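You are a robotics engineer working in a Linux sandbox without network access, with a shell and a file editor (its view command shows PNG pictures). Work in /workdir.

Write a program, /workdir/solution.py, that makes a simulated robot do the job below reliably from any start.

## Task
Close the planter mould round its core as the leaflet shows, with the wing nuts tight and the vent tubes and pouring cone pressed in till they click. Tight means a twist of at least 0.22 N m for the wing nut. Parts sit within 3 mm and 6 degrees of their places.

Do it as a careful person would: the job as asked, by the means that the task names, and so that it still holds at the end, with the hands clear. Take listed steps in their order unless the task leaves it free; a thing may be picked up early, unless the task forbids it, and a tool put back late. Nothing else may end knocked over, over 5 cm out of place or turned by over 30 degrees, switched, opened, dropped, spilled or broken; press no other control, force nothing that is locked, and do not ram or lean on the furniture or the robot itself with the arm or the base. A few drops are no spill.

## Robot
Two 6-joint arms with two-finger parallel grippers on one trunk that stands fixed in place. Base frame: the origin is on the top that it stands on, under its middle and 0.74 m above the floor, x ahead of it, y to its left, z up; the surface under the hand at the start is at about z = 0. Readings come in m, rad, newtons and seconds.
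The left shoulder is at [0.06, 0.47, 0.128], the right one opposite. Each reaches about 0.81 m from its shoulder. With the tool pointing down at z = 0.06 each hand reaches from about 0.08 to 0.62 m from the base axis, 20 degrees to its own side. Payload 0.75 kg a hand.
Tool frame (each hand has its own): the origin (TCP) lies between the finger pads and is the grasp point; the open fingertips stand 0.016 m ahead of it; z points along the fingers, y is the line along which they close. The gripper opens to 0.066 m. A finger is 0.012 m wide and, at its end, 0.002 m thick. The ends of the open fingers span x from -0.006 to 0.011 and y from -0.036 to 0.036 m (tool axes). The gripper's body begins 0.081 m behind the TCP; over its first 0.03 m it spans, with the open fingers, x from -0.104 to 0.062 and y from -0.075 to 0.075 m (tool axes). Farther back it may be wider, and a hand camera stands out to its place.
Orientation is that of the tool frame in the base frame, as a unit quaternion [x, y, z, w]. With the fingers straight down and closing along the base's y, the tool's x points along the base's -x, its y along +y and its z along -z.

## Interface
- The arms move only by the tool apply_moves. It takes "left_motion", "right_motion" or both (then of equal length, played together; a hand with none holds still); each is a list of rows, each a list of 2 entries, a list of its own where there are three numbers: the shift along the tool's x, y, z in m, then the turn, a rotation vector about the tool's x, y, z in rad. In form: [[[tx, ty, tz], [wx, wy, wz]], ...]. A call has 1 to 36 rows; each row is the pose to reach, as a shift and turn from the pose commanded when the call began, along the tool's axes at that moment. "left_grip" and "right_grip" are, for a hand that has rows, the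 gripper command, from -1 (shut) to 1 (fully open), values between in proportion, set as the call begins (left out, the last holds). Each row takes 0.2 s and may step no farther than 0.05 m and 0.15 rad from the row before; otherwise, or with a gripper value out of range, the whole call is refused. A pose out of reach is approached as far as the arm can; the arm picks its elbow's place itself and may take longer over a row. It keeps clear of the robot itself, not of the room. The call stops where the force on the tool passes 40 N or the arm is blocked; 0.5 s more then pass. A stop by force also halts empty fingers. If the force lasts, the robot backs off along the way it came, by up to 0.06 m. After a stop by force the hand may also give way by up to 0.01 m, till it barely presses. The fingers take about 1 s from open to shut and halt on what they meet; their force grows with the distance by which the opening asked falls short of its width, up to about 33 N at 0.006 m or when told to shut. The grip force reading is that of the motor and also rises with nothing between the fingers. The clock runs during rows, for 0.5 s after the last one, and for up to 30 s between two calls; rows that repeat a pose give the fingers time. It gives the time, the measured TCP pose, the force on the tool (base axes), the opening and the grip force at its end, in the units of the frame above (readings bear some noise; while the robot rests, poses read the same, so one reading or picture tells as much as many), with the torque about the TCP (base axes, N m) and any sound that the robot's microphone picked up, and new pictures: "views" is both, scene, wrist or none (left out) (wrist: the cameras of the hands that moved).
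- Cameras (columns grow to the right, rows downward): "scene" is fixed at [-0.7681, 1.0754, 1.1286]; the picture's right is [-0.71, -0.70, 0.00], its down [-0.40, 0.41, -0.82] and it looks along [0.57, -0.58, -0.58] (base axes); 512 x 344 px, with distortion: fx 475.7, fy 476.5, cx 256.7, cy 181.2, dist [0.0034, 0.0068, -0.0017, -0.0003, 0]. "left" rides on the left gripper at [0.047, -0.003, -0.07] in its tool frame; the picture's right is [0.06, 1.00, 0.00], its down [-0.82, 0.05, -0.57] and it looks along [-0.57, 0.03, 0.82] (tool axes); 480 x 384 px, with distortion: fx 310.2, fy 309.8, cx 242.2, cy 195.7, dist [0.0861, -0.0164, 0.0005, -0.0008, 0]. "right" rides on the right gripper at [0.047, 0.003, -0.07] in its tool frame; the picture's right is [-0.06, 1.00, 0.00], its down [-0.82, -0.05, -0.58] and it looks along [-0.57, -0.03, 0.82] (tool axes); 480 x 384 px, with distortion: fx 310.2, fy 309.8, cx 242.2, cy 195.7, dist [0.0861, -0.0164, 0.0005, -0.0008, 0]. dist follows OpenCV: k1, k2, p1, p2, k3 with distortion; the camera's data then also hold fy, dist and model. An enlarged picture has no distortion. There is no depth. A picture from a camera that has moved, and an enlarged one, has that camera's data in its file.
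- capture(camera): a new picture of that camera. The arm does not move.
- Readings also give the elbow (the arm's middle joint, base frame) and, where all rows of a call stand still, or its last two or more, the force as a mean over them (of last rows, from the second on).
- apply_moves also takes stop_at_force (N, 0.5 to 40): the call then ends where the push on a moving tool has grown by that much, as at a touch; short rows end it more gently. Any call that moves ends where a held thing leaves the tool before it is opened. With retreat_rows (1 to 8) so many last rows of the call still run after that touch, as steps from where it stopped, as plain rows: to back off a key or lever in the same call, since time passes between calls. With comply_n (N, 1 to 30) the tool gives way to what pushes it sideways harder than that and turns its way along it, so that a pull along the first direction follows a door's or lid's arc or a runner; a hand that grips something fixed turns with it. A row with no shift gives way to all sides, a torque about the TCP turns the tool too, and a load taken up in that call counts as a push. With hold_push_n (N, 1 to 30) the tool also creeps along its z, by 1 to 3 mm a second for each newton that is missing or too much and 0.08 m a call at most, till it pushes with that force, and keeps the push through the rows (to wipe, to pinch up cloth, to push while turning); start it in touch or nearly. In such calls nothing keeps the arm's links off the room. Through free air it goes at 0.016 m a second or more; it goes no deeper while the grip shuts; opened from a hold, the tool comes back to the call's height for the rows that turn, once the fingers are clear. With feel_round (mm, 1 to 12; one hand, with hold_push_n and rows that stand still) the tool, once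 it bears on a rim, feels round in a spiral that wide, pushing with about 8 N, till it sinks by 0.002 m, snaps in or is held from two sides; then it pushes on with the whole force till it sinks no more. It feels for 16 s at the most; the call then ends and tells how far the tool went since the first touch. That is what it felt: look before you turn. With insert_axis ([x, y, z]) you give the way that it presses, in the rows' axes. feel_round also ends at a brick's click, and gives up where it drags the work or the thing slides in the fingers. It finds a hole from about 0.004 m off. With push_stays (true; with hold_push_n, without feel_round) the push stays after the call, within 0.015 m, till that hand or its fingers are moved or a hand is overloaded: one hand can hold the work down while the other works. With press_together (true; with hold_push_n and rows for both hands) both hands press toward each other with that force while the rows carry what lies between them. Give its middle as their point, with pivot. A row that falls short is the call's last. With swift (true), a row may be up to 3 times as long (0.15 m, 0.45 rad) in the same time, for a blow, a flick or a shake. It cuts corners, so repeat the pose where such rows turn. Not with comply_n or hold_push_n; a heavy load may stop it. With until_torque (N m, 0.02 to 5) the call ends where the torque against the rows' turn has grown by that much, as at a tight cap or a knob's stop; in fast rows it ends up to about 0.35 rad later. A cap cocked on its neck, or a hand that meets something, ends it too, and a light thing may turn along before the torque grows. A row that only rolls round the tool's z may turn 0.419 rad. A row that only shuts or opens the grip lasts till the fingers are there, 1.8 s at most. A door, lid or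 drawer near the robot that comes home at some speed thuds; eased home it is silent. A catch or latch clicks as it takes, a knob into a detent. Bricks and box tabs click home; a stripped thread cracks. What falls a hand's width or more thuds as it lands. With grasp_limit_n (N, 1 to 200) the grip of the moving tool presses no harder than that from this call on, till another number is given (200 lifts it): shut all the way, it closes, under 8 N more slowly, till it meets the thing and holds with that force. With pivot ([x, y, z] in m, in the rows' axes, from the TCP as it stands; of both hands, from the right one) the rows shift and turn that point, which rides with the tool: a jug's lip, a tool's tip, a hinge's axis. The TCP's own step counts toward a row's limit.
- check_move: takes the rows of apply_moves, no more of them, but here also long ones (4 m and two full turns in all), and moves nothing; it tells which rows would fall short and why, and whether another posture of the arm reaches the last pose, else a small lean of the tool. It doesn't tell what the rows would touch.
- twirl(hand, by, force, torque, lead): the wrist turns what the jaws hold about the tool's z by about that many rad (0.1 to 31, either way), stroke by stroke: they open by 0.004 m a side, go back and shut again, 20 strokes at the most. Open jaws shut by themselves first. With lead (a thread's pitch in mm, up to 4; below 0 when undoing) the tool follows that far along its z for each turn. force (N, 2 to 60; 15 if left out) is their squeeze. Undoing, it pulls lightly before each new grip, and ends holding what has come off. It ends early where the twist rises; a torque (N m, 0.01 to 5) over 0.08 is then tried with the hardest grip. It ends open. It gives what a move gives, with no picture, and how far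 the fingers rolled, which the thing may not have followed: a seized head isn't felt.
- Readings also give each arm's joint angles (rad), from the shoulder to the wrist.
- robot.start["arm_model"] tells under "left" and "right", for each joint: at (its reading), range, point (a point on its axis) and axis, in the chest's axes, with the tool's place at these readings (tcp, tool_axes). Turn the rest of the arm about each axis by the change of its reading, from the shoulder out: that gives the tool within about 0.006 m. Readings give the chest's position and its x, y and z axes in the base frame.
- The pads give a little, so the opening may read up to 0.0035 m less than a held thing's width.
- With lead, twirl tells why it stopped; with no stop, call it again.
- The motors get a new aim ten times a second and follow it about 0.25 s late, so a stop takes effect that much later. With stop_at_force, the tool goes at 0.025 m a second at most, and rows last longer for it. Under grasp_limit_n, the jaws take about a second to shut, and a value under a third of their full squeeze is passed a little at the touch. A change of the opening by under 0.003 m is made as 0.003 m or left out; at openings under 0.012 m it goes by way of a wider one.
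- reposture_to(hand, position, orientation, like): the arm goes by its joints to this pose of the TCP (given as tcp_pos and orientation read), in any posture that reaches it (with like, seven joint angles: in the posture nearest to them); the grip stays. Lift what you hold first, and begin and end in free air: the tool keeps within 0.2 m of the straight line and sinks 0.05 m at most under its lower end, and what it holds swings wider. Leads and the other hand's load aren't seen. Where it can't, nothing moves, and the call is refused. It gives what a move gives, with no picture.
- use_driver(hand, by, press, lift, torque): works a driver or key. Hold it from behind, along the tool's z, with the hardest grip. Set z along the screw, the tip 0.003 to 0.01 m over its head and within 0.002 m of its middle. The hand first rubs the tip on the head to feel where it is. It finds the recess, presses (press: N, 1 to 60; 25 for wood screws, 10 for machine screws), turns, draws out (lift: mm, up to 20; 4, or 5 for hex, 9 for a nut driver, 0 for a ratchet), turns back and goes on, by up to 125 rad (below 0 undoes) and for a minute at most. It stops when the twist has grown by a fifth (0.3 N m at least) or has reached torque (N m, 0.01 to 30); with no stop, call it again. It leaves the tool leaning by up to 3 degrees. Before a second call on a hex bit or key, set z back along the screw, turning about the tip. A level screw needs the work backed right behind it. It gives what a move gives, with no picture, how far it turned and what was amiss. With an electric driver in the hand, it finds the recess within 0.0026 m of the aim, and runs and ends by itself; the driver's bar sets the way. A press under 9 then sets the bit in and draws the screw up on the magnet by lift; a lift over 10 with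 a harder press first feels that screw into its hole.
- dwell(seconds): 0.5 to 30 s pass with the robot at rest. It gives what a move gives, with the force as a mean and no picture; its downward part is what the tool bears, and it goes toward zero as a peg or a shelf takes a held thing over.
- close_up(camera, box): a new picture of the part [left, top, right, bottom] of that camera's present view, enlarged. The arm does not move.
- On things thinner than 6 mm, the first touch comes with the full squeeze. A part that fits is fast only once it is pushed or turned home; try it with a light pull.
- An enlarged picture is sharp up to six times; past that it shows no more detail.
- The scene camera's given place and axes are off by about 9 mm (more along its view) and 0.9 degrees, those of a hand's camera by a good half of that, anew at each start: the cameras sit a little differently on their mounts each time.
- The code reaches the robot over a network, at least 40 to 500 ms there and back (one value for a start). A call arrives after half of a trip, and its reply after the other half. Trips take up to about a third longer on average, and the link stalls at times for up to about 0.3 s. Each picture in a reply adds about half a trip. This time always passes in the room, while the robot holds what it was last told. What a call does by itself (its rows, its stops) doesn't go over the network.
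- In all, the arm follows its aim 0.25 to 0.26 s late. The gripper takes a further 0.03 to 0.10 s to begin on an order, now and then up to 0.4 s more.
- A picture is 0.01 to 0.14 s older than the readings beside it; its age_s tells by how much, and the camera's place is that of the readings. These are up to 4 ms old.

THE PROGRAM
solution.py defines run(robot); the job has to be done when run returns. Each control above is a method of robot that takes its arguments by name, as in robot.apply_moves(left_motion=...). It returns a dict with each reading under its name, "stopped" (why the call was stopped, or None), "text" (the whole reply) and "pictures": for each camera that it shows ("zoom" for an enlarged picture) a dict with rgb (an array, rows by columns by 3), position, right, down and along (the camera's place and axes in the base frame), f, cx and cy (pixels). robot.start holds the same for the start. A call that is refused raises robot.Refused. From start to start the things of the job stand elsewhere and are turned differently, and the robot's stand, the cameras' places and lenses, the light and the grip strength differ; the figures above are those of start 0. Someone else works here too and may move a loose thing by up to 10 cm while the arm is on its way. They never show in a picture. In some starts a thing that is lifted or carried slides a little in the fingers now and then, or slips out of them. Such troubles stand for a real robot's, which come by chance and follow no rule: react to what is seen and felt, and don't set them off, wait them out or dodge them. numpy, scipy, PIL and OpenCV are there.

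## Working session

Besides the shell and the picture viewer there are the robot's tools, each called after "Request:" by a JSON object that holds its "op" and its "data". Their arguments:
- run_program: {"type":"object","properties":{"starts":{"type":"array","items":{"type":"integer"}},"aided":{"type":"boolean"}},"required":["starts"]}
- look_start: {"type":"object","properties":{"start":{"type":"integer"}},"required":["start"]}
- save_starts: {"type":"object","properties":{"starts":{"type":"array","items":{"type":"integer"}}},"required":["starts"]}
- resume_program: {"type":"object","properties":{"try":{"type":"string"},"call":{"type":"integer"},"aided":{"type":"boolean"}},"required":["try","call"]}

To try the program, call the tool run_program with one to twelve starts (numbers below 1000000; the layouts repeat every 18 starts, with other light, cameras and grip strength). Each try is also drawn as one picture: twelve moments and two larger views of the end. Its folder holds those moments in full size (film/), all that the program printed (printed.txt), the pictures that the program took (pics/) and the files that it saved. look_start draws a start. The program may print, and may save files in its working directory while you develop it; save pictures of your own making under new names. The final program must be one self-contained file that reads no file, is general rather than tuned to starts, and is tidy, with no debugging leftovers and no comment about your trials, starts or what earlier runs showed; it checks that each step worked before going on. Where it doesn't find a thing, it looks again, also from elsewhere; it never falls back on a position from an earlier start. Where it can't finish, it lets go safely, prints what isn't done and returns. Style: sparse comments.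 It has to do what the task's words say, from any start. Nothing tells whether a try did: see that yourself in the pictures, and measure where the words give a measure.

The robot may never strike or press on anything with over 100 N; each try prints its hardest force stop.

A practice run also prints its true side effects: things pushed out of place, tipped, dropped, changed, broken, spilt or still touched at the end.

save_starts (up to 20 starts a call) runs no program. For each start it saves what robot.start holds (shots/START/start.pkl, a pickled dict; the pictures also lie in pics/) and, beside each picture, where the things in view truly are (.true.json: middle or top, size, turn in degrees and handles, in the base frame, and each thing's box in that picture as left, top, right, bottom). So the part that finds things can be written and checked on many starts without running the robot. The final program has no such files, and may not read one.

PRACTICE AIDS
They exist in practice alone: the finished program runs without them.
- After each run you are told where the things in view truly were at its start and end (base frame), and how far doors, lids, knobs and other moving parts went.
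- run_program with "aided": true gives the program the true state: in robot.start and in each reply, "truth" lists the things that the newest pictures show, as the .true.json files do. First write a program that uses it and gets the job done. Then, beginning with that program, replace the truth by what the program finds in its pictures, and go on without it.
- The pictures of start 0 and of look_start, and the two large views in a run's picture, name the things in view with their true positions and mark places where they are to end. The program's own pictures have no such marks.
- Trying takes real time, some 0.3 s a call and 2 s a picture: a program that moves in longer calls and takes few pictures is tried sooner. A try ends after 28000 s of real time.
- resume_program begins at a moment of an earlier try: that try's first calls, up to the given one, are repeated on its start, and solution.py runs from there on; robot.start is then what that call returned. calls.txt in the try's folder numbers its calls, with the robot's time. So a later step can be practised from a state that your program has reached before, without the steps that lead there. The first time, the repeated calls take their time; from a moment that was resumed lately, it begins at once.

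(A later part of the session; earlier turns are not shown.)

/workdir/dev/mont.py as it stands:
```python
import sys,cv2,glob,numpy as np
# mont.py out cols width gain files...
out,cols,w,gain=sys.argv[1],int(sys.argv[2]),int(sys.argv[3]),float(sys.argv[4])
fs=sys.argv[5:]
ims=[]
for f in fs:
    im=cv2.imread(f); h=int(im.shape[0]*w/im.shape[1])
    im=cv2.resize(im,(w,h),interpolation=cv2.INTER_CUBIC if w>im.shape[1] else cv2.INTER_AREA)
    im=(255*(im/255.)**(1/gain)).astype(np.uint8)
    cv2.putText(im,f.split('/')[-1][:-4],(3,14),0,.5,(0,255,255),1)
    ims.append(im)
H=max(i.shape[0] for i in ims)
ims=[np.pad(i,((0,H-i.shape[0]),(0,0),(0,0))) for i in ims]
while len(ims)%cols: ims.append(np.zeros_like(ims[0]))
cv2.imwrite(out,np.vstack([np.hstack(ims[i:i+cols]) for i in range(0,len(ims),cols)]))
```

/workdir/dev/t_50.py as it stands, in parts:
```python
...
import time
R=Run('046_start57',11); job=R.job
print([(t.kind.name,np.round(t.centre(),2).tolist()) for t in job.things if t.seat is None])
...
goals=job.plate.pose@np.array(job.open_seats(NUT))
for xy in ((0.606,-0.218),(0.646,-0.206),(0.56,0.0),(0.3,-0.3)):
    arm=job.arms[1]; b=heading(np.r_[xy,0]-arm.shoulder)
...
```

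```bash
cd /workdir/dev && sed -i "s/Run('046_start57',11)/Run('044_start28',11)/; s/,(0.56,0.0),(0.3,-0.3))/)/" t_50.py && sed -i "s/^goals=/print([U(T) for m,T in job.leaflet][:1]); goals=/" t_50.py && timeout 500 python t_50.py; grep -E "take wing|plans|relay" ../runs/044_start28/o.txt | tail -32
```

```text
[('plate', [0.3, 0.09, 0.06]), ('vent block', [0.41, -0.22, 0.01]), ('clip block', [0.34, 0.46, 0.01]), ('vent tube', [0.27, -0.38, 0.01]), ('vent tube', [0.51, -0.21, 0.01]), ('vent tube', [0.5, -0.01, 0.01]), ('vent tube', [0.45, -0.06, 0.01]), ('pouring cone', [0.36, -0.42, 0.03]), ('wing nut', [0.3, -0.3, 0.01]), ('wing nut', [0.21, -0.47, 0.01]), ('wing nut', [0.61, -0.22, 0.01])]
[array([540.6,  62. ,   4.8,   0.3,  -0.5,  -2.2])]
(0.606, -0.218) 0 6 [(np.float64(0.1), 'r', 16, inf), (np.float64(0.3), 'r', 16, inf)] None (np.float64(5.3), 16, array([155., -35.,   0.,   0.,   0.,   0.])) 1.2s
(0.606, -0.218) 30 11 [(np.float64(0.1), 'r', 16, inf), (np.float64(0.1), 'r', 16, inf)] None (np.float64(5.3), 16, array([190., -70.,   0.,   0.,   0.,   0.])) 1.2s
(0.606, -0.218) 60 11 [(np.float64(0.1), 'r', 16, inf), (np.float64(0.3), 'r', 16, inf)] 9.4 (np.float64(5.3), 16, array([190., -70.,   0.,   0.,   0.,  30.])) 1.2s
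(0.606, -0.218) 90 5 [(np.float64(0.3), 'r', 40, 3), (np.float64(0.7), 'r', 16, inf)] None (np.float64(3.7), 40, array([120., 175.,   0.,   0.,   0., 150.])) 1.2s
  views {15: 0, 35: 5, 50: 13}
  shove right [-0.04  0.    0.  ] 0.268
(0.646, -0.206) 0 2 [(np.float64(0.4), 'r', 16, inf), (np.float64(1.6), 'r', 16, inf)] None (np.float64(5.8), 16, array([190., -70.,   0.,   0.,   0.,   0.])) 1.2s
(0.646, -0.206) 30 4 [(np.float64(0.3), 'r', 16, inf), (np.float64(0.6), 'r', 16, inf)] None (np.float64(5.7), 16, array([190., -70.,   0.,   0.,   0.,  30.])) 1.2s
(0.646, -0.206) 60 3 [(np.float64(0.4), 'r', 16, inf), (np.float64(0.6), 'r', 16, inf)] None (np.float64(5.8), 16, array([190., -70.,   0.,   0.,   0.,  30.])) 1.2s
(0.646, -0.206) 90 0 [] [] [] 0.1s
  views {15: 0, 35: 1, 50: 7}
  shove right [-0.038  0.014  0.   ] 0.295
  plans [0.8] [19]
  plans [0.3 0.3 0.3 0.3] [19, 22, 24, 22]
  plans [0.3 0.3 0.3] [23, 23, 22]
  plans [0.3 0.3] [21, 22]
  plans [0.5] [23]
  plans [1.1] [99]
  plans [0.3 0.7 1.8 2.2] [36, 4, 38, 13]
  take wing nut right [ 0.324 -0.135 0.009] -0.0 [-0. -0.97 -0.26] 0
  plans [14.1 15.1 inf] [38, 13, 4]
  relay (np.float64(4.9), 'right', array([ 358.4,   71.7,  116. ,    0. ,    0. , -152.1]))
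  take wing nut right [ 0.298 -0.302 0.009] 0.0 [ 0. -0.87 -0.5 ] 8
  plans [ 0. inf inf] [15, 4, 13]
  take wing nut left [0.358 0.072 0.127] 1.0 [ 0. 0. -1.] 0
  plans [0.7 2.2] [4, 13]
  take wing nut right [ 0.609 -0.215 0.009] -0.0 [-0. -0.87 -0.5 ] 0
  plans [2.5] [13]
  take wing nut right [ 0.215 -0.473 0.009] 0.0 [-0. -0.87 -0.5 ] 0
  plans [2.3 2.5 inf inf] [73, 30, 64, 3]
  plans [inf inf inf] [30, 64, 3]
  relay (np.float64(4.2), 'right', array([179.5, -35. ,   6.4,  69.3, -69.3, -69.3]))
  plans [inf inf inf] [21, 64, 2]
  relay (np.float64(5.3), 'right', array([ 237.3, -126.2,    6.4,   29.6, -110.4, -110.4]))
  plans [0.4 inf inf] [99, 64, 2]
  plans [ 0. inf inf] [133, 64, 2]
  plans [inf inf] [64, 2]
  relay (np.float64(5.3), 'right', array([ 307.2, -126.2,    6.4,   29.6, -110.4, -110.4]))
  plans [0.3 inf] [85, 2]
  plans [inf] [2]
  relay (np.float64(9.0), 'right', array([249.5, -70. ,   6.4,  69.3, -69.3, -69.3]))
  plans [0.4] [67]
  plans [0.6] [66]
  plans [1.2] [88]
```

```bash
cd /workdir && python dev/build.py && awk 'length>120' solution.py; python dev/flakes.py solution.py | grep -v "unused local"; python -c "import solution" && cp solution.py tmp/sol_050.py && rm -rf src_050 && cp -r src src_050 && diff tmp/sol_049.py solution.py
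```

```text
/workdir/solution.py 2310 lines; longest 120
unused globals ['k', 'run']
unused methods []
unused attrs []
577c577,578
<            + pinches((0, 0, 6), (70, 90, 110, 250, 270, 290), RELAY_ONLY, 16, 6, 3, rest=ON_ITS_SIDE, give=7),
---
>            + sum((pinches((0, 0, 6), (70, 90, 110, 250, 270, 290), RELAY_ONLY, 16, 6, 3, rest=rest, give=7)
>                   for rest in (ON_ITS_SIDE, UPRIGHT)), []),
1205a1207
>         self.within &= (self.ground[..., 0] > -0.04) & (Map(STAND).gaps(self.level(-floor)) > 0.003)
1444c1446
<         for arm in self.arms:
---
>         for arm, (pitch, poor) in product(self.arms, ((15, 0), (35, 0), (50, 10))):
1446c1448
<                      for yaw in range(0, 360, 30) for pitch in (15, 35) for distance in (0.18, 0.25)]
---
>                      for yaw in range(0, 360, 30) for distance in (0.18, 0.25, 0.32)[:3 if poor else 2]]
1449c1451
<                 options.append((duration([arm.q, q]) + 10 * norm(then) + 5 * (angle(now, then) < 0.5), arm, q))
---
>                 options.append((duration([arm.q, q]) + 10 * norm(then) + 5 * (angle(now, then) < 0.5) + poor, arm, q))
1843c1845
<         """Ways to push a part towards more room, off its middle so that it turns: (cost, arm, tool poses, step)."""
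---
>         """Ways to push a part to more room in reach, off its middle so that it turns: (cost, arm, poses, step)."""
1851a1854
>             room -= 0.5 * max(0.5, min(norm((way[:3, 3] + step - arm.shoulder)[:2]) for arm in self.arms))
1956a1960,1965
>     def too_crooked(self, arm, T):
>         """Whether the part has tipped in the fingers so far that the hand cannot bring it down from pose T."""
>         q = arm.ik(np.array([T, shift(z=-0.01) @ T]))
>         tipped = norm(rotvec(inv(arm.taken) @ arm.hold)) > 8 * DEG
>         return arm.ease(q[0]) < -0.03 or tipped and self.map().clearance(arm, q, hand_points(arm.gap)).min() < 0
> 
1963c1972
<             if arm.ease(arm.ik(T)) < -0.03:
---
>             if self.too_crooked(arm, T):
1990a2000
>         Later attempts aim nearer and farther, since that is what a picture tells worst.
1992,1994c2002,2005
<         for attempt in range(5):
<             plate = self.line_up(arm, place, point, level)
<             start, lead = plate @ place, 0.007 if feel else depth + 0.004
---
>         for attempt, nearer in enumerate((0, 0, 1.5, -1.5, 3)):
>             aim = place @ frame(np.cross(inv(arm.hold)[:3, 1], EZ) * (nearer * MM if feel else 0))
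>             plate = self.line_up(arm, aim, point, level)
>             start, lead = plate @ aim, 0.007 if feel else depth + 0.004
2006,2007c2017,2018
<             self.straight(arm, shift(z=gone + 0.008) @ low, 0.01)
<             if feel and arm.tool[2, 3] < low[2, 3] + 0.003:     # it has caught on
---
>             self.straight(arm, shift(z=max(gone, 0) + 0.008) @ low, 0.01)
>             if feel and gone > 0.002 and arm.tool[2, 3] < low[2, 3] + 0.003:    # it has caught on
```

Request:
{"op": "run_program", "data": {"starts": [112,113,114,115,116,117,118,119,120,121,122,123]}}

```text
start 112: the program ran to its end; ended at 1756 s after 857 calls; force stops 0; side effects: none; picture: runs/050_start112/film.png
truly, at the start (base frame, m): mould plate middle [0.213, 0.003, 0.063], turned -65.0 degrees; mould core middle [0.446, 0.121, 0.035], turned 13.0 degrees; mould quarter middle [0.299, 0.276, 0.045], turned -113.0 degrees; flange clip middle [0.333, 0.433, 0.047], turned 73.0 degrees; mould quarter middle [0.107, 0.262, 0.045], turned -21.0 degrees; flange clip middle [0.383, 0.418, 0.047], turned 73.0 degrees; mould quarter middle [0.464, 0.21, 0.045], turned 80.0 degrees; flange clip middle [0.433, 0.404, 0.047], turned 73.0 degrees; mould quarter middle [0.493, 0.298, 0.045], turned -97.0 degrees; mould lid middle [0.293, -0.244, 0.015], turned -91.0 degrees; wing nut middle [0.595, -0.357, 0.009], turned 173.0 degrees; vent tube middle [0.46, -0.215, 0.007], turned -95.0 degrees; wing nut middle [0.531, -0.371, 0.009], turned 1.0 degrees; vent tube middle [0.475, 0.063, 0.007], turned -33.0 degrees; wing nut middle [0.199, -0.519, 0.009], turned 123.0 degrees; vent tube middle [0.506, -0.201, 0.007], turned -170.0 degrees
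truly, at the end (base frame, m): mould plate middle [0.213, 0.003, 0.063], turned -65.0 degrees; mould core middle [0.213, 0.003, 0.058], turned 4.0 degrees; mould quarter middle [0.156, 0.024, 0.063], turned 160.0 degrees; flange clip middle [0.247, -0.071, 0.06], turned -65.0 degrees; mould quarter middle [0.192, -0.054, 0.063], turned -110.0 degrees; flange clip middle [0.138, -0.031, 0.06], turned -156.0 degrees; mould quarter middle [0.234, 0.06, 0.063], turned 70.0 degrees; flange clip middle [0.179, 0.078, 0.06], turned 114.0 degrees; mould quarter middle [0.27, -0.018, 0.063], turned -21.0 degrees; flange clip middle [0.288, 0.037, 0.06], turned 24.0 degrees; mould lid middle [0.213, 0.004, 0.123], turned -65.0 degrees; wing nut middle [0.301, -0.03, 0.128], turned 133.0 degrees; vent tube middle [0.252, 0.022, 0.134], turned -93.0 degrees; wing nut middle [0.125, 0.036, 0.128], turned -13.0 degrees; vent tube middle [0.195, 0.043, 0.134], turned 129.0 degrees; wing nut middle [0.246, 0.091, 0.128], turned 144.0 degrees
Setback with the wing nut: the fingers did not close on a wing nut.
Setback with the wing nut: a wing nut went missing.
Setback with the wing nut: a wing nut went missing.
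Setback with the wing nut: a wing nut went missing.
The mould is closed.

start 113: the program ran to its end; ended at 1624 s after 771 calls; force stops 0; side effects: none; picture: runs/050_start113/film.png
truly, at the start (base frame, m): mould plate middle [0.253, 0.092, 0.063], turned 86.0 degrees; mould core middle [0.485, 0.042, 0.035], turned 180.0 degrees; mould quarter middle [0.054, 0.166, 0.045], turned -43.0 degrees; mould quarter middle [0.171, 0.293, 0.045], turned 14.0 degrees; flange clip middle [0.272, 0.478, 0.047], turned 72.0 degrees; mould quarter middle [0.358, 0.291, 0.045], turned -173.0 degrees; flange clip middle [0.322, 0.462, 0.047], turned 72.0 degrees; mould quarter middle [0.451, 0.276, 0.045], turned -151.0 degrees; flange clip middle [0.371, 0.446, 0.047], turned 72.0 degrees; mould lid middle [0.137, -0.138, 0.015], turned -9.0 degrees; wing nut middle [0.196, -0.449, 0.009], turned -44.0 degrees; vent tube middle [0.457, -0.377, 0.007], turned -109.0 degrees; wing nut middle [0.07, -0.342, 0.009], turned 80.0 degrees; vent tube middle [0.493, -0.02, 0.007], turned -32.0 degrees; wing nut middle [0.601, -0.271, 0.009], turned 122.0 degrees; vent tube middle [0.494, -0.206, 0.007], turned -91.0 degrees
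truly, at the end (base frame, m): mould plate middle [0.252, 0.092, 0.063], turned 86.0 degrees; mould core middle [0.253, 0.091, 0.058], turned -158.0 degrees; mould quarter middle [0.293, 0.046, 0.063], turned -48.0 degrees; flange clip middle [0.248, 0.009, 0.06], turned -93.0 degrees; mould quarter middle [0.298, 0.131, 0.063], turned 42.0 degrees; flange clip middle [0.17, 0.097, 0.06], turned 177.0 degrees; mould quarter middle [0.212, 0.137, 0.063], turned 131.0 degrees; flange clip middle [0.257, 0.174, 0.06], turned 86.0 degrees; mould quarter middle [0.207, 0.052, 0.063], turned -138.0 degrees; flange clip middle [0.335, 0.086, 0.06], turned -4.0 degrees; mould lid middle [0.253, 0.091, 0.123], turned -4.0 degrees; wing nut middle [0.323, 0.153, 0.128], turned -86.0 degrees; vent tube middle [0.457, -0.377, 0.007], turned -109.0 degrees; wing nut middle [0.181, 0.03, 0.135], turned 37.0 degrees; vent tube middle [0.493, -0.02, 0.007], turned -32.0 degrees; wing nut middle [0.191, 0.162, 0.128], turned 19.0 degrees
Setback with the wing nut: the fingers did not close on a wing nut.
Setback with the wing nut: a wing nut went missing.
Setback with the wing nut: a wing nut went missing.
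Setback with the wing nut: a wing nut went missing.
Setback with the wing nut: a wing nut went missing.
Setback with the wing nut: a wing nut lies where it cannot be taken.
Setback with the wing nut: a wing nut could not be picked up.
Setback with the wing nut: a wing nut lies where it cannot be taken.
Setback with the wing nut: a wing nut went missing.
Setback with the wing nut: a wing nut lies where it cannot be taken.
Setback with the wing nut: a wing nut lies where it cannot be taken.
Setback with the wing nut: a wing nut lies where it cannot be taken.
Setback with the wing nut: a wing nut lies where it cannot be taken.
Setback with the wing nut: a wing nut lies where it cannot be taken.
Stopped: a wing nut lies where it cannot be taken.
Not done: 1 x wing nut, 4 x vent tube, 1 x pouring cone.

start 114: the program ran to its end; ended at 1635 s after 813 calls; force stops 0; side effects: none; picture: runs/050_start114/film.png
truly, at the start (base frame, m): mould plate middle [0.246, 0.035, 0.063], turned 85.0 degrees; mould core middle [0.447, 0.062, 0.035], turned 159.0 degrees; mould quarter middle [0.224, 0.216, 0.045], turned 111.0 degrees; mould quarter middle [0.247, 0.481, 0.045], turned 92.0 degrees; flange clip middle [0.28, 0.386, 0.047], turned 94.0 degrees; mould quarter middle [0.438, 0.163, 0.045], turned 99.0 degrees; flange clip middle [0.331, 0.389, 0.047], turned 94.0 degrees; mould quarter middle [0.412, 0.265, 0.045], turned 74.0 degrees; flange clip middle [0.383, 0.393, 0.047], turned 94.0 degrees; mould lid middle [0.256, -0.195, 0.015], turned -104.0 degrees; wing nut middle [0.123, -0.346, 0.009], turned -131.0 degrees; vent tube middle [0.433, -0.473, 0.007], turned 14.0 degrees; wing nut middle [0.178, -0.386, 0.009], turned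 96.0 degrees; vent tube middle [0.418, -0.043, 0.007], turned 131.0 degrees; wing nut middle [0.249, -0.443, 0.009], turned 34.0 degrees; vent tube middle [0.264, -0.321, 0.007], turned -151.0 degrees
truly, at the end (base frame, m): mould plate middle [0.246, 0.035, 0.063], turned 85.0 degrees; mould core middle [0.246, 0.035, 0.058], turned 139.0 degrees; mould quarter middle [0.207, 0.082, 0.063], turned 130.0 degrees; flange clip middle [0.164, 0.042, 0.06], turned 175.0 degrees; mould quarter middle [0.199, -0.004, 0.063], turned -140.0 degrees; flange clip middle [0.254, 0.118, 0.06], turned 87.0 degrees; mould quarter middle [0.285, -0.012, 0.063], turned -50.0 degrees; flange clip middle [0.239, -0.047, 0.06], turned -95.0 degrees; mould quarter middle [0.293, 0.074, 0.063], turned 39.0 degrees; flange clip middle [0.328, 0.027, 0.06], turned -8.0 degrees; mould lid middle [0.246, 0.036, 0.123], turned -95.0 degrees; wing nut middle [0.318, 0.096, 0.128], turned -91.0 degrees; vent tube middle [0.242, -0.007, 0.134], turned -100.0 degrees; wing nut middle [0.174, -0.025, 0.128], turned 29.0 degrees; vent tube middle [0.203, 0.04, 0.134], turned -113.0 degrees; wing nut middle [0.186, 0.108, 0.128], turned 107.0 degrees
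The mould is closed.

start 115: the program ran to its end; ended at 1761 s after 796 calls; force stops 0; side effects: none; picture: runs/050_start115/film.png
truly, at the start (base frame, m): mould plate middle [0.306, 0.022, 0.063], turned -93.0 degrees; mould core middle [0.475, 0.021, 0.035], turned 66.0 degrees; mould quarter middle [0.265, 0.212, 0.045], turned 163.0 degrees; mould quarter middle [0.148, 0.206, 0.045], turned -46.0 degrees; flange clip middle [0.313, 0.437, 0.047], turned 91.0 degrees; mould quarter middle [0.383, 0.224, 0.045], turned 168.0 degrees; flange clip middle [0.365, 0.438, 0.047], turned 91.0 degrees; mould quarter middle [0.541, 0.327, 0.045], turned -71.0 degrees; flange clip middle [0.417, 0.438, 0.047], turned 91.0 degrees; mould lid middle [0.279, -0.194, 0.015], turned -80.0 degrees; wing nut middle [0.14, -0.08, 0.009], turned 119.0 degrees; vent tube middle [0.456, -0.131, 0.007], turned -80.0 degrees; wing nut middle [0.306, -0.392, 0.009], turned 147.0 degrees; vent tube middle [0.364, -0.33, 0.007], turned -149.0 degrees; wing nut middle [0.072, -0.193, 0.009], turned -135.0 degrees; vent tube middle [0.366, -0.377, 0.007], turned 48.0 degrees
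truly, at the end (base frame, m): mould plate middle [0.306, 0.023, 0.063], turned -93.0 degrees; mould core middle [0.306, 0.022, 0.058], turned 7.0 degrees; mould quarter middle [0.346, -0.023, 0.063], turned -47.0 degrees; flange clip middle [0.301, -0.06, 0.06], turned -92.0 degrees; mould quarter middle [0.351, 0.063, 0.063], turned 42.0 degrees; flange clip middle [0.388, 0.019, 0.06], turned -3.0 degrees; mould quarter middle [0.265, 0.068, 0.063], turned 132.0 degrees; flange clip middle [0.223, 0.027, 0.06], turned 177.0 degrees; mould quarter middle [0.261, -0.019, 0.063], turned -138.0 degrees; flange clip middle [0.311, 0.105, 0.06], turned 86.0 degrees; mould lid middle [0.306, 0.023, 0.123], turned -93.0 degrees; wing nut middle [0.375, 0.086, 0.128], turned -90.0 degrees; vent tube middle [0.349, 0.021, 0.134], turned 38.0 degrees; wing nut middle [0.236, -0.041, 0.128], turned 68.0 degrees; vent tube middle [0.304, -0.02, 0.134], turned -123.0 degrees; wing nut middle [0.369, -0.047, 0.128], turned 154.0 degrees
Setback with the vent tube: the fingers did not close on a vent tube.
Setback with the vent tube: a vent tube went missing.
The mould is closed.

start 116: the program ran to its end; ended at 2030 s after 863 calls; force stops 0; side effects: none; picture: runs/050_start116/film.png
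truly, at the start (base frame, m): mould plate middle [0.31, 0.008, 0.063], turned -90.0 degrees; mould core middle [0.473, -0.024, 0.035], turned -24.0 degrees; mould quarter middle [0.216, 0.222, 0.045], turned -84.0 degrees; flange clip middle [0.236, 0.385, 0.047], turned 93.0 degrees; mould quarter middle [0.491, 0.307, 0.045], turned 84.0 degrees; flange clip middle [0.288, 0.388, 0.047], turned 93.0 degrees; mould quarter middle [0.419, 0.199, 0.045], turned 134.0 degrees; flange clip middle [0.34, 0.391, 0.047], turned 93.0 degrees; mould quarter middle [0.288, 0.495, 0.045], turned 44.0 degrees; flange clip middle [0.392, 0.394, 0.047], turned 93.0 degrees; mould lid middle [0.093, -0.161, 0.015], turned 74.0 degrees; wing nut middle [0.071, -0.298, 0.009], turned 173.0 degrees; vent tube middle [0.159, 0.0, 0.007], turned 106.0 degrees; wing nut middle [0.581, -0.366, 0.009], turned 162.0 degrees; vent tube middle [0.432, -0.452, 0.007], turned 150.0 degrees; wing nut middle [0.512, -0.292, 0.009], turned 119.0 degrees
truly, at the end (base frame, m): mould plate middle [0.31, 0.008, 0.063], turned -90.0 degrees; mould core middle [0.31, 0.009, 0.058], turned 2.0 degrees; mould quarter middle [0.353, -0.035, 0.063], turned -44.0 degrees; flange clip middle [0.31, -0.075, 0.06], turned -92.0 degrees; mould quarter middle [0.353, 0.051, 0.063], turned 45.0 degrees; flange clip middle [0.228, 0.007, 0.06], turned -180.0 degrees; mould quarter middle [0.267, 0.051, 0.063], turned 135.0 degrees; flange clip middle [0.393, 0.008, 0.06], turned 0.0 degrees; mould quarter middle [0.268, -0.035, 0.063], turned -135.0 degrees; flange clip middle [0.31, 0.09, 0.06], turned 88.0 degrees; mould lid middle [0.311, 0.009, 0.123], turned 91.0 degrees; wing nut middle [0.244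, 0.075, 0.128], turned 169.0 degrees; vent tube middle [0.159, 0.0, 0.007], turned 106.0 degrees; wing nut middle [0.377, -0.058, 0.128], turned -174.0 degrees; vent tube middle [0.432, -0.452, 0.007], turned 150.0 degrees; wing nut middle [0.527, -0.29, 0.007], turned 122.0 degrees
Setback with the lid: a lid went missing.
Setback with the wing nut: a wing nut went missing.
Setback with the wing nut: a wing nut could not be picked up.
Setback with the wing nut: a wing nut could not be picked up.
Setback with the wing nut: a wing nut could not be picked up.
Setback with the wing nut: a wing nut could not be picked up.
Setback with the wing nut: a wing nut could not be picked up.
Setback with the wing nut: a wing nut could not be picked up.
Setback with the wing nut: a wing nut could not be picked up.
Setback with the wing nut: a wing nut could not be picked up.
Setback with the wing nut: a wing nut could not be picked up.
Setback with the wing nut: a wing nut could not be picked up.
Setback with the wing nut: a wing nut could not be picked up.
Setback with the wing nut: a wing nut could not be picked up.
Setback with the wing nut: a wing nut could not be picked up.
Stopped: a wing nut could not be picked up.
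Not done: 1 x wing nut, 4 x vent tube, 1 x pouring cone.

start 117: the program ran to its end; ended at 2102 s after 891 calls; force stops 0; side effects: none; picture: runs/050_start117/film.png
truly, at the start (base frame, m): mould plate middle [0.239, 0.093, 0.063], turned -175.0 degrees; mould core middle [0.488, -0.07, 0.035], turned 117.0 degrees; mould quarter middle [0.269, 0.251, 0.045], turned 97.0 degrees; flange clip middle [0.262, 0.46, 0.047], turned 102.0 degrees; mould quarter middle [0.093, 0.329, 0.045], turned 61.0 degrees; flange clip middle [0.312, 0.471, 0.047], turned 102.0 degrees; mould quarter middle [0.432, 0.239, 0.045], turned -27.0 degrees; flange clip middle [0.363, 0.482, 0.047], turned 102.0 degrees; mould quarter middle [0.442, 0.378, 0.045], turned 78.0 degrees; flange clip middle [0.414, 0.493, 0.047], turned 102.0 degrees; mould lid middle [0.173, -0.121, 0.015], turned -87.0 degrees; wing nut middle [0.27, -0.307, 0.009], turned 169.0 degrees; vent tube middle [0.376, -0.448, 0.007], turned 141.0 degrees; wing nut middle [0.487, -0.423, 0.009], turned -142.0 degrees; vent tube middle [0.462, -0.195, 0.007], turned 94.0 degrees; wing nut middle [0.199, -0.343, 0.009], turned -51.0 degrees
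truly, at the end (base frame, m): mould plate middle [0.238, 0.094, 0.063], turned -175.0 degrees; mould core middle [0.238, 0.094, 0.058], turned 148.0 degrees; mould quarter middle [0.193, 0.133, 0.063], turned 140.0 degrees; flange clip middle [0.157, 0.087, 0.06], turned -174.0 degrees; mould quarter middle [0.199, 0.048, 0.063], turned -131.0 degrees; flange clip middle [0.322, 0.101, 0.06], turned 4.0 degrees; mould quarter middle [0.285, 0.054, 0.063], turned -40.0 degrees; flange clip middle [0.233, 0.176, 0.06], turned 94.0 degrees; mould quarter middle [0.278, 0.14, 0.063], turned 49.0 degrees; mould lid middle [0.239, 0.093, 0.123], turned -85.0 degrees; wing nut middle [0.31, 0.033, 0.128], turned 170.0 degrees; vent tube middle [0.243, 0.05, 0.134], turned -81.0 degrees; wing nut middle [0.167, 0.155, 0.128], turned 162.0 degrees; vent tube middle [0.282, 0.096, 0.134], turned -63.0 degrees; wing nut middle [0.299, 0.165, 0.128], turned 157.0 degrees; wing nut middle [0.177, 0.022, 0.128], turned 145.0 degrees
Setback with the wing nut: a wing nut went missing.
Setback with the vent tube: a vent tube went missing.
Setback with the vent tube: the vent tube sits too crookedly in the fingers.
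The mould is closed.

start 118: the program ran to its end; ended at 2275 s after 1057 calls; force stops 0; side effects: pm sprue is still touched; picture: runs/050_start118/film.png
truly, at the start (base frame, m): mould plate middle [0.303, 0.091, 0.063], turned -93.0 degrees; mould core middle [0.498, 0.085, 0.035], turned -90.0 degrees; mould quarter middle [0.251, 0.281, 0.045], turned 157.0 degrees; flange clip middle [0.283, 0.417, 0.047], turned 120.0 degrees; mould quarter middle [0.106, 0.153, 0.045], turned -5.0 degrees; flange clip middle [0.328, 0.442, 0.047], turned 120.0 degrees; mould quarter middle [0.426, 0.257, 0.045], turned 99.0 degrees; flange clip middle [0.374, 0.468, 0.047], turned 120.0 degrees; mould quarter middle [0.604, 0.383, 0.045], turned 38.0 degrees; flange clip middle [0.419, 0.494, 0.047], turned 120.0 degrees; mould lid middle [0.13, -0.148, 0.015], turned -99.0 degrees; wing nut middle [0.295, -0.305, 0.009], turned 105.0 degrees; vent tube middle [0.512, -0.213, 0.007], turned 160.0 degrees; wing nut middle [0.606, -0.218, 0.009], turned -54.0 degrees; vent tube middle [0.501, -0.01, 0.007], turned 179.0 degrees; wing nut middle [0.323, -0.138, 0.009], turned 76.0 degrees
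truly, at the end (base frame, m): mould plate middle [0.303, 0.09, 0.063], turned -93.0 degrees; mould core middle [0.303, 0.09, 0.058], turned -127.0 degrees; mould quarter middle [0.262, 0.135, 0.063], turned 133.0 degrees; flange clip middle [0.307, 0.173, 0.06], turned 87.0 degrees; mould quarter middle [0.348, 0.131, 0.063], turned 43.0 degrees; flange clip middle [0.386, 0.086, 0.06], turned -3.0 degrees; mould quarter middle [0.258, 0.05, 0.063], turned -137.0 degrees; flange clip middle [0.221, 0.094, 0.06], turned 178.0 degrees; mould quarter middle [0.344, 0.046, 0.063], turned -47.0 degrees; flange clip middle [0.3, 0.008, 0.06], turned -93.0 degrees; mould lid middle [0.303, 0.089, 0.123], turned -93.0 degrees; wing nut middle [0.366, 0.021, 0.128], turned 166.0 degrees; vent tube middle [0.26, 0.092, 0.134], turned -131.0 degrees; wing nut middle [0.24, 0.16, 0.128], turned 143.0 degrees; vent tube middle [0.301, 0.047, 0.134], turned -76.0 degrees; wing nut middle [0.373, 0.153, 0.128], turned 158.0 degrees
Setback with the pouring cone: a pouring cone went missing.
Setback with the pouring cone: a pouring cone went missing.
Setback with the pouring cone: a pouring cone went missing.
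Setback with the pouring cone: a pouring cone went missing.
Setback with the pouring cone: a pouring cone went missing.
Setback with the pouring cone: a pouring cone was not found.
Setback with the pouring cone: a pouring cone went missing.
Setback with the pouring cone: a pouring cone went missing.
Stopped: a pouring cone went missing.
Not done: 1 x pouring cone.

start 119: the program ran to its end; ended at 1793 s after 876 calls; force stops 0; side effects: none; picture: runs/050_start119/film.png
truly, at the start (base frame, m): mould plate middle [0.31, 0.008, 0.063], turned -90.0 degrees; mould core middle [0.479, 0.072, 0.035], turned -38.0 degrees; mould quarter middle [0.12, 0.147, 0.045], turned 20.0 degrees; mould quarter middle [0.247, 0.234, 0.045], turned 96.0 degrees; flange clip middle [0.322, 0.391, 0.047], turned 82.0 degrees; mould quarter middle [0.428, 0.164, 0.045], turned 94.0 degrees; flange clip middle [0.373, 0.384, 0.047], turned 82.0 degrees; mould quarter middle [0.593, 0.285, 0.045], turned 77.0 degrees; flange clip middle [0.425, 0.376, 0.047], turned 82.0 degrees; mould lid middle [0.271, -0.213, 0.015], turned -90.0 degrees; wing nut middle [0.147, -0.366, 0.009], turned -78.0 degrees; vent tube middle [0.151, -0.248, 0.007], turned -125.0 degrees; wing nut middle [0.339, -0.531, 0.009], turned -129.0 degrees; vent tube middle [0.457, -0.108, 0.007], turned -21.0 degrees; wing nut middle [0.08, -0.049, 0.009], turned 169.0 degrees; vent tube middle [0.425, -0.474, 0.007], turned -144.0 degrees
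truly, at the end (base frame, m): mould plate middle [0.31, 0.008, 0.063], turned -90.0 degrees; mould core middle [0.31, 0.008, 0.058], turned -73.0 degrees; mould quarter middle [0.267, -0.035, 0.063], turned -135.0 degrees; flange clip middle [0.228, 0.008, 0.06], turned -180.0 degrees; mould quarter middle [0.267, 0.051, 0.063], turned 135.0 degrees; flange clip middle [0.311, 0.091, 0.06], turned 86.0 degrees; mould quarter middle [0.353, -0.035, 0.063], turned -46.0 degrees; flange clip middle [0.393, 0.008, 0.06], turned 1.0 degrees; mould quarter middle [0.353, 0.051, 0.063], turned 46.0 degrees; flange clip middle [0.31, -0.074, 0.06], turned -90.0 degrees; mould lid middle [0.31, 0.009, 0.123], turned -90.0 degrees; wing nut middle [0.377, 0.075, 0.128], turned -145.0 degrees; vent tube middle [0.267, 0.009, 0.134], turned -167.0 degrees; wing nut middle [0.377, -0.058, 0.128], turned -174.0 degrees; vent tube middle [0.31, 0.052, 0.134], turned 172.0 degrees; wing nut middle [0.244, 0.075, 0.128], turned 53.0 degrees
The mould is closed.

start 120: the program ran to its end; ended at 1473 s after 676 calls; force stops 0; side effects: none; picture: runs/050_start120/film.png
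truly, at the start (base frame, m): mould plate middle [0.237, 0.136, 0.063], turned -52.0 degrees; mould core middle [0.5, 0.087, 0.035], turned 88.0 degrees; mould quarter middle [0.369, 0.572, 0.045], turned 74.0 degrees; flange clip middle [0.252, 0.443, 0.047], turned 90.0 degrees; mould quarter middle [0.376, 0.355, 0.045], turned 55.0 degrees; flange clip middle [0.304, 0.443, 0.047], turned 90.0 degrees; mould quarter middle [0.447, 0.217, 0.045], turned 163.0 degrees; flange clip middle [0.356, 0.443, 0.047], turned 90.0 degrees; mould quarter middle [0.492, 0.428, 0.045], turned -15.0 degrees; flange clip middle [0.408, 0.443, 0.047], turned 90.0 degrees; mould lid middle [0.281, -0.194, 0.015], turned -80.0 degrees; wing nut middle [0.054, -0.146, 0.009], turned -72.0 degrees; vent tube middle [0.486, -0.196, 0.007], turned -28.0 degrees; wing nut middle [0.132, -0.245, 0.009], turned 26.0 degrees; wing nut middle [0.459, -0.024, 0.009], turned 119.0 degrees; vent tube middle [0.216, -0.376, 0.007], turned 156.0 degrees
truly, at the end (base frame, m): mould plate middle [0.237, 0.136, 0.063], turned -52.0 degrees; mould core middle [0.237, 0.135, 0.058], turned 33.0 degrees; flange clip middle [0.172, 0.086, 0.06], turned -143.0 degrees; mould quarter middle [0.245, 0.196, 0.063], turned 82.0 degrees; flange clip middle [0.186, 0.201, 0.06], turned 129.0 degrees; mould quarter middle [0.177, 0.144, 0.063], turned 173.0 degrees; flange clip middle [0.288, 0.071, 0.06], turned -52.0 degrees; mould quarter middle [0.297, 0.129, 0.063], turned -7.0 degrees; flange clip middle [0.302, 0.186, 0.06], turned 37.0 degrees; mould lid middle [0.237, 0.137, 0.123], turned -142.0 degrees; wing nut middle [0.249, 0.229, 0.128], turned 173.0 degrees; vent tube middle [0.486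, -0.196, 0.007], turned -28.0 degrees; wing nut middle [0.132, -0.245, 0.009], turned 26.0 degrees; vent tube middle [0.349, -0.449, 0.007], turned 71.0 degrees; wing nut middle [0.144, 0.147, 0.128], turned 17.0 degrees; vent tube middle [0.216, -0.376, 0.007], turned 156.0 degrees
Setback with the wing nut: a wing nut went missing.
Setback with the wing nut: a wing nut went missing.
Setback with the wing nut: a wing nut went missing.
Setback with the wing nut: a wing nut went missing.
Setback with the wing nut: a wing nut lies where it cannot be taken.
Setback with the wing nut: a wing nut could not be picked up.
Setback with the wing nut: a wing nut lies where it cannot be taken.
Setback with the wing nut: a wing nut lies where it cannot be taken.
Setback with the wing nut: a wing nut lies where it cannot be taken.
Setback with the wing nut: a wing nut lies where it cannot be taken.
Setback with the wing nut: a wing nut lies where it cannot be taken.
Setback with the wing nut: a wing nut lies where it cannot be taken.
Setback with the wing nut: a wing nut lies where it cannot be taken.
Setback with the wing nut: a wing nut lies where it cannot be taken.
Stopped: a wing nut lies where it cannot be taken.
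Not done: 1 x wing nut, 4 x vent tube, 1 x pouring cone.

start 121: the program ran to its end; ended at 1961 s after 866 calls; force stops 0; side effects: none; picture: runs/050_start121/film.png
truly, at the start (base frame, m): mould plate middle [0.384, 0.026, 0.063], turned -102.0 degrees; mould core middle [0.57, 0.276, 0.035], turned -109.0 degrees; mould quarter middle [0.276, 0.221, 0.045], turned -95.0 degrees; flange clip middle [0.272, 0.391, 0.047], turned 115.0 degrees; mould quarter middle [0.149, 0.135, 0.045], turned -152.0 degrees; flange clip middle [0.319, 0.413, 0.047], turned 115.0 degrees; mould quarter middle [0.415, 0.213, 0.045], turned 87.0 degrees; flange clip middle [0.366, 0.434, 0.047], turned 115.0 degrees; mould quarter middle [0.432, 0.293, 0.045], turned 87.0 degrees; mould lid middle [0.27, -0.217, 0.015], turned -90.0 degrees; wing nut middle [0.349, -0.442, 0.009], turned 0.0 degrees; vent tube middle [0.377, -0.158, 0.007], turned -99.0 degrees; wing nut middle [0.086, -0.323, 0.009], turned 142.0 degrees; vent tube middle [0.476, -0.252, 0.007], turned 109.0 degrees; wing nut middle [0.506, -0.378, 0.009], turned -122.0 degrees; vent tube middle [0.158, -0.231, 0.007], turned -4.0 degrees
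truly, at the end (base frame, m): mould plate middle [0.385, 0.026, 0.063], turned -102.0 degrees; mould core middle [0.385, 0.026, 0.058], turned -152.0 degrees; mould quarter middle [0.436, 0.06, 0.063], turned 33.0 degrees; flange clip middle [0.304, 0.042, 0.06], turned 169.0 degrees; mould quarter middle [0.418, -0.024, 0.063], turned -57.0 degrees; flange clip middle [0.401, 0.107, 0.06], turned 79.0 degrees; mould quarter middle [0.351, 0.077, 0.063], turned 124.0 degrees; flange clip middle [0.368, -0.055, 0.06], turned -101.0 degrees; mould quarter middle [0.334, -0.007, 0.063], turned -147.0 degrees; mould lid middle [0.386, 0.027, 0.123], turned -102.0 degrees; wing nut middle [0.463, 0.078, 0.128], turned 145.0 degrees; vent tube middle [0.395, 0.07, 0.134], turned 106.0 degrees; wing nut middle [0.333, 0.105, 0.128], turned 83.0 degrees; vent tube middle [0.428, 0.019, 0.134], turned -94.0 degrees; wing nut middle [0.436, -0.052, 0.128], turned 140.0 degrees; vent tube middle [0.344, 0.036, 0.134], turned -146.0 degrees
Setback with the clip: the clip sits too crookedly in the fingers.
Setback with the wing nut: a wing nut went missing.
The mould is closed.

start 122: the program ran to its end; ended at 1887 s after 926 calls; force stops 0; side effects: none; picture: runs/050_start122/film.png
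truly, at the start (base frame, m): mould plate middle [0.31, 0.008, 0.063], turned -90.0 degrees; mould core middle [0.5, 0.069, 0.035], turned 166.0 degrees; mould quarter middle [0.344, 0.511, 0.045], turned 125.0 degrees; flange clip middle [0.247, 0.384, 0.047], turned 90.0 degrees; mould quarter middle [0.335, 0.284, 0.045], turned 125.0 degrees; flange clip middle [0.299, 0.384, 0.047], turned 90.0 degrees; mould quarter middle [0.445, 0.174, 0.045], turned -114.0 degrees; flange clip middle [0.351, 0.384, 0.047], turned 90.0 degrees; mould quarter middle [0.525, 0.322, 0.045], turned 26.0 degrees; flange clip middle [0.403, 0.384, 0.047], turned 90.0 degrees; mould lid middle [0.265, -0.198, 0.015], turned -94.0 degrees; wing nut middle [0.22, -0.31, 0.009], turned 176.0 degrees; vent tube middle [0.438, 0.05, 0.007], turned 73.0 degrees; wing nut middle [0.419, -0.5, 0.009], turned 51.0 degrees; wing nut middle [0.263, -0.47, 0.009], turned -113.0 degrees; vent tube middle [0.49, -0.059, 0.007], turned 48.0 degrees
truly, at the end (base frame, m): mould plate middle [0.31, 0.008, 0.063], turned -90.0 degrees; mould core middle [0.31, 0.008, 0.058], turned 134.0 degrees; flange clip middle [0.309, -0.075, 0.06], turned -90.0 degrees; mould quarter middle [0.267, 0.052, 0.063], turned 135.0 degrees; flange clip middle [0.392, 0.008, 0.06], turned 0.0 degrees; mould quarter middle [0.266, -0.034, 0.063], turned -136.0 degrees; flange clip middle [0.31, 0.091, 0.06], turned 90.0 degrees; mould quarter middle [0.352, -0.035, 0.063], turned -45.0 degrees; flange clip middle [0.227, 0.009, 0.06], turned -180.0 degrees; mould lid middle [0.308, 0.009, 0.123], turned -90.0 degrees; wing nut middle [0.376, 0.074, 0.128], turned 170.0 degrees; vent tube middle [0.265, 0.01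, 0.134], turned 126.0 degrees; wing nut middle [0.243, -0.058, 0.128], turned 75.0 degrees; vent tube middle [0.308, -0.034, 0.134], turned -95.0 degrees; wing nut middle [0.244, 0.075, 0.128], turned 24.0 degrees; vent tube middle [0.351, 0.009, 0.134], turned -71.0 degrees
Setback with the quarter: a quarter went missing.
Setback with the quarter: a quarter went missing.
Setback with the vent tube: a vent tube did not click.
The mould is closed.

start 123: the program ran to its end; ended at 1907 s after 927 calls; force stops 0; side effects: none; picture: runs/050_start123/film.png
truly, at the start (base frame, m): mould plate middle [0.279, 0.006, 0.063], turned -91.0 degrees; mould core middle [0.441, 0.048, 0.035], turned -108.0 degrees; mould quarter middle [0.262, 0.198, 0.045], turned 79.0 degrees; flange clip middle [0.304, 0.374, 0.047], turned 93.0 degrees; mould quarter middle [0.162, 0.315, 0.045], turned -125.0 degrees; flange clip middle [0.356, 0.376, 0.047], turned 93.0 degrees; mould quarter middle [0.475, 0.207, 0.045], turned -18.0 degrees; flange clip middle [0.408, 0.379, 0.047], turned 93.0 degrees; mould quarter middle [0.395, 0.455, 0.045], turned 95.0 degrees; flange clip middle [0.46, 0.381, 0.047], turned 93.0 degrees; mould lid middle [0.29, -0.263, 0.015], turned -87.0 degrees; wing nut middle [0.253, -0.415, 0.009], turned 145.0 degrees; vent tube middle [0.487, -0.022, 0.007], turned 158.0 degrees; wing nut middle [0.187, -0.431, 0.009], turned -140.0 degrees; vent tube middle [0.504, -0.076, 0.007], turned 21.0 degrees; wing nut middle [0.048, -0.319, 0.009], turned 89.0 degrees
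truly, at the end (base frame, m): mould plate middle [0.279, 0.006, 0.063], turned -91.0 degrees; mould core middle [0.279, 0.006, 0.058], turned -135.0 degrees; mould quarter middle [0.322, 0.049, 0.063], turned 44.0 degrees; flange clip middle [0.28, 0.089, 0.06], turned 89.0 degrees; mould quarter middle [0.321, -0.037, 0.063], turned -46.0 degrees; flange clip middle [0.197, 0.008, 0.06], turned -180.0 degrees; mould quarter middle [0.236, -0.036, 0.063], turned -136.0 degrees; flange clip middle [0.278, -0.076, 0.06], turned -91.0 degrees; mould quarter middle [0.237, 0.05, 0.063], turned 134.0 degrees; flange clip middle [0.362, 0.005, 0.06], turned 0.0 degrees; mould lid middle [0.28, 0.006, 0.123], turned -91.0 degrees; wing nut middle [0.346, 0.072, 0.128], turned 152.0 degrees; vent tube middle [0.323, 0.005, 0.134], turned -60.0 degrees; wing nut middle [0.213, 0.074, 0.128], turned 25.0 degrees; vent tube middle [0.237, 0.007, 0.134], turned -131.0 degrees; wing nut middle [0.345, -0.061, 0.128], turned 125.0 degrees
Setback with the wing nut: the fingers did not close on a wing nut.
The mould is closed.
```

View /workdir/runs/050_start113/film.png

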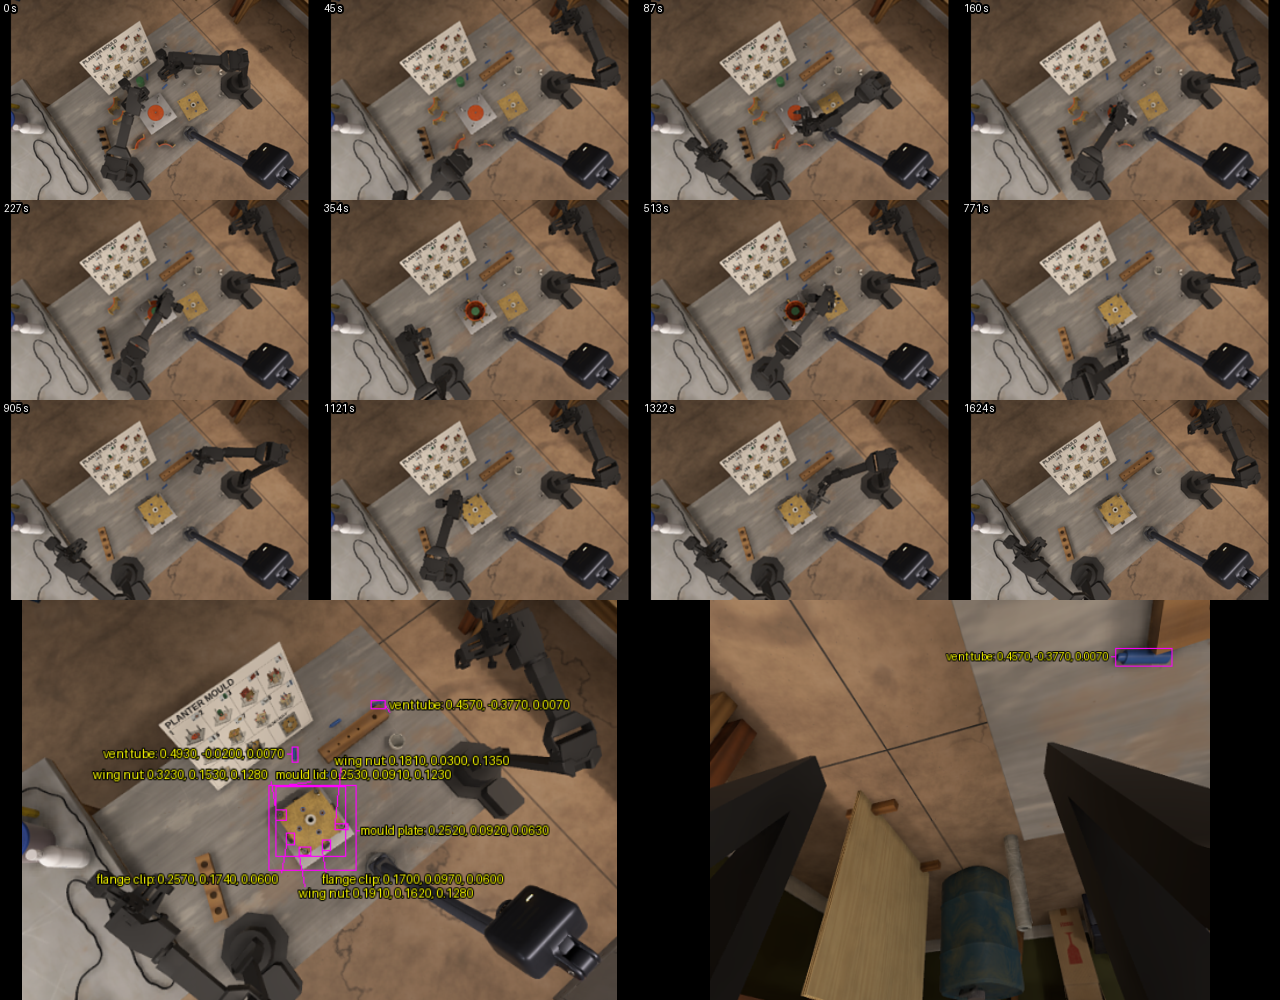

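```bash
cd /workdir; cat dev/t_seq.py; cat dev/t_calls.py; ls runs/050_start113 runs/050_start113/pics | head -30; tail -5 runs/050_start113/calls.txt | cut -c1-400
```

```text
import sys,glob,os,subprocess
run=sys.argv[1]; d='/workdir/runs/'+run
calls=[l.split() for l in open(d+'/calls.txt')]
pics=sorted((f for f in glob.glob(d+'/pics/*.png') if '/000_' not in f),key=lambda f:int(os.path.basename(f).split('_')[0]))
c=[x for x in calls if x[3] in('close_up','capture')]
assert len(c)==len(pics)
if len(sys.argv)==2: print(' '.join('%s@%.0f'%(x[0],float(x[1])) for x in c))
else:
    lo,hi=map(int,sys.argv[2:4]); os.makedirs('/workdir/tmp/seq',exist_ok=True); fs=[]
    for x,p in zip(c,pics):
        if lo<=int(x[0])<=hi:
            f='/workdir/tmp/seq/%s_%.0fs.png'%(x[0],float(x[1])); subprocess.run(['cp',p,f]); fs.append(f)
    subprocess.run(['python','/workdir/dev/mont.py','/workdir/tmp/seq_%s.png'%run[-2:],sys.argv[4],sys.argv[5],'1.3']+fs); print(len(fs))
from lab import *
import sys
r=Run(sys.argv[1]); side=sys.argv[4]; arm=[a for a in r.job.arms if a.side==side][0]
for n in range(int(sys.argv[2]),int(sys.argv[3])):
    if n not in r.by: continue
    nm,a,o=r.by[n]
    if side+'_tcp_pos' in o:
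        arm.read(o); m=a.get(side+'_motion',[])
        print(n,nm,np.round(arm.q,2),np.round(arm.tool[:3,3]*1e3,1),np.round(arm.tool[:3,2],2),np.round(arm.tool[:3,1],2),o[side+'_ft_force'],o[side+'_finger_gap'],len(m),m and np.round(np.array(m[-1][0])*1e3,1),{k:v for k,v in a.items() if 'motion' not in k and k not in('position','orientation','like','hand','insert_axis')},o.get('heard') or '')
    else: print(n,nm)
runs/050_start113:
calls.txt
film
film.png
pics
printed.txt
solution.py

runs/050_start113/pics:
000_left.json
000_left.png
000_right.json
000_right.png
000_scene.json
000_scene.png
006_scene.json
006_scene.png
008_right.json
008_right.png
009_zoom.json
009_zoom.png
012_zoom.json
012_zoom.png
014_zoom.json
014_zoom.png
018_left.json
018_left.png
019_zoom.json
019_zoom.png
022_zoom.json
767 1618.5 s apply_moves
768 1618.6 s close_up
769 1620.2 s apply_moves
770 1620.3 s close_up
771 1624.1 s apply_moves
```

```bash
cd /workdir/dev && python t_seq.py 050_start113; cat ../runs/050_start113/pics/009_zoom.json; cat mont.py
```

```text
5@8 7@13 8@13 10@14 12@16 15@25 16@25 18@27 20@28 22@31 24@33 26@36 28@39 30@41 32@45 34@50 37@56 39@61 41@64 43@68 45@72 47@75 50@85 52@87 56@99 58@102 61@112 65@122 67@125 70@146 77@157 80@159 85@164 88@174 94@183 96@184 100@189 102@191 104@193 108@198 111@206 117@215 120@218 124@222 126@225 133@232 137@237 139@241 145@250 147@252 151@257 153@259 156@262 160@267 162@270 165@272 169@278 171@280 177@289 179@291 183@295 185@298 192@305 196@310 198@314 204@323 211@330 220@351 222@354 230@366 233@368 239@386 241@390 243@394 250@408 255@413 261@430 264@440 266@444 273@456 280@463 293@508 296@514 305@527 310@531 315@538 319@550 326@566 328@567 332@587 337@598 372@693 376@702 387@720 395@737 403@751 406@753 410@772 414@780 452@882 456@890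 458@893 466@909 473@924 475@928 483@939 490@955 493@969 504@989 508@1004 516@1018 520@1021 524@1041 528@1049 563@1144 568@1155 578@1175 581@1182 584@1192 587@1211 589@1216 595@1224 601@1234 603@1244 610@1259 617@1274 627@1293 634@1300 645@1330 647@1332 649@1335 653@1361 655@1364 657@1367 659@1370 661@1372 665@1392 667@1396 669@1398 671@1400 673@1404 677@1426 679@1429 681@1432 683@1435 685@1437 687@1440 689@1442 691@1447 694@1452 696@1455 698@1471 700@1476 702@1480 704@1485 706@1488 709@1495 711@1499 713@1504 715@1508 717@1513 719@1518 721@1522 723@1527 725@1531 727@1536 729@1539 732@1546 734@1551 736@1554 739@1561 741@1564 743@1569 745@1574 748@1585 750@1588 752@1591 754@1595 756@1597 758@1610 760@1612 762@1614 764@1615 766@1617 768@1619 770@1620
{"position": [0.3268, -0.341, 0.4055], "right": [-0.9697, -0.2442, -0.0051], "down": [-0.2375, 0.9376, 0.2541], "along": [-0.0573, 0.2476, -0.9672], "f": 318.8, "cx": 241.5, "cy": 195.6, "age_s": 0.019}import sys,cv2,glob,numpy as np
# mont.py out cols width gain files...
out,cols,w,gain=sys.argv[1],int(sys.argv[2]),int(sys.argv[3]),float(sys.argv[4])
fs=sys.argv[5:]
ims=[]
for f in fs:
    im=cv2.imread(f); h=int(im.shape[0]*w/im.shape[1])
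    im=cv2.resize(im,(w,h),interpolation=cv2.INTER_CUBIC if w>im.shape[1] else cv2.INTER_AREA)
    im=(255*(im/255.)**(1/gain)).astype(np.uint8)
    cv2.putText(im,f.split('/')[-1][:-4],(3,14),0,.5,(0,255,255),1)
    ims.append(im)
H=max(i.shape[0] for i in ims)
ims=[np.pad(i,((0,H-i.shape[0]),(0,0),(0,0))) for i in ims]
while len(ims)%cols: ims.append(np.zeros_like(ims[0]))
cv2.imwrite(out,np.vstack([np.hstack(ims[i:i+cols]) for i in range(0,len(ims),cols)]))
```

```bash
cd /workdir/dev && python t_seq.py 050_start113 568 665 5 330
```

```text
22
```

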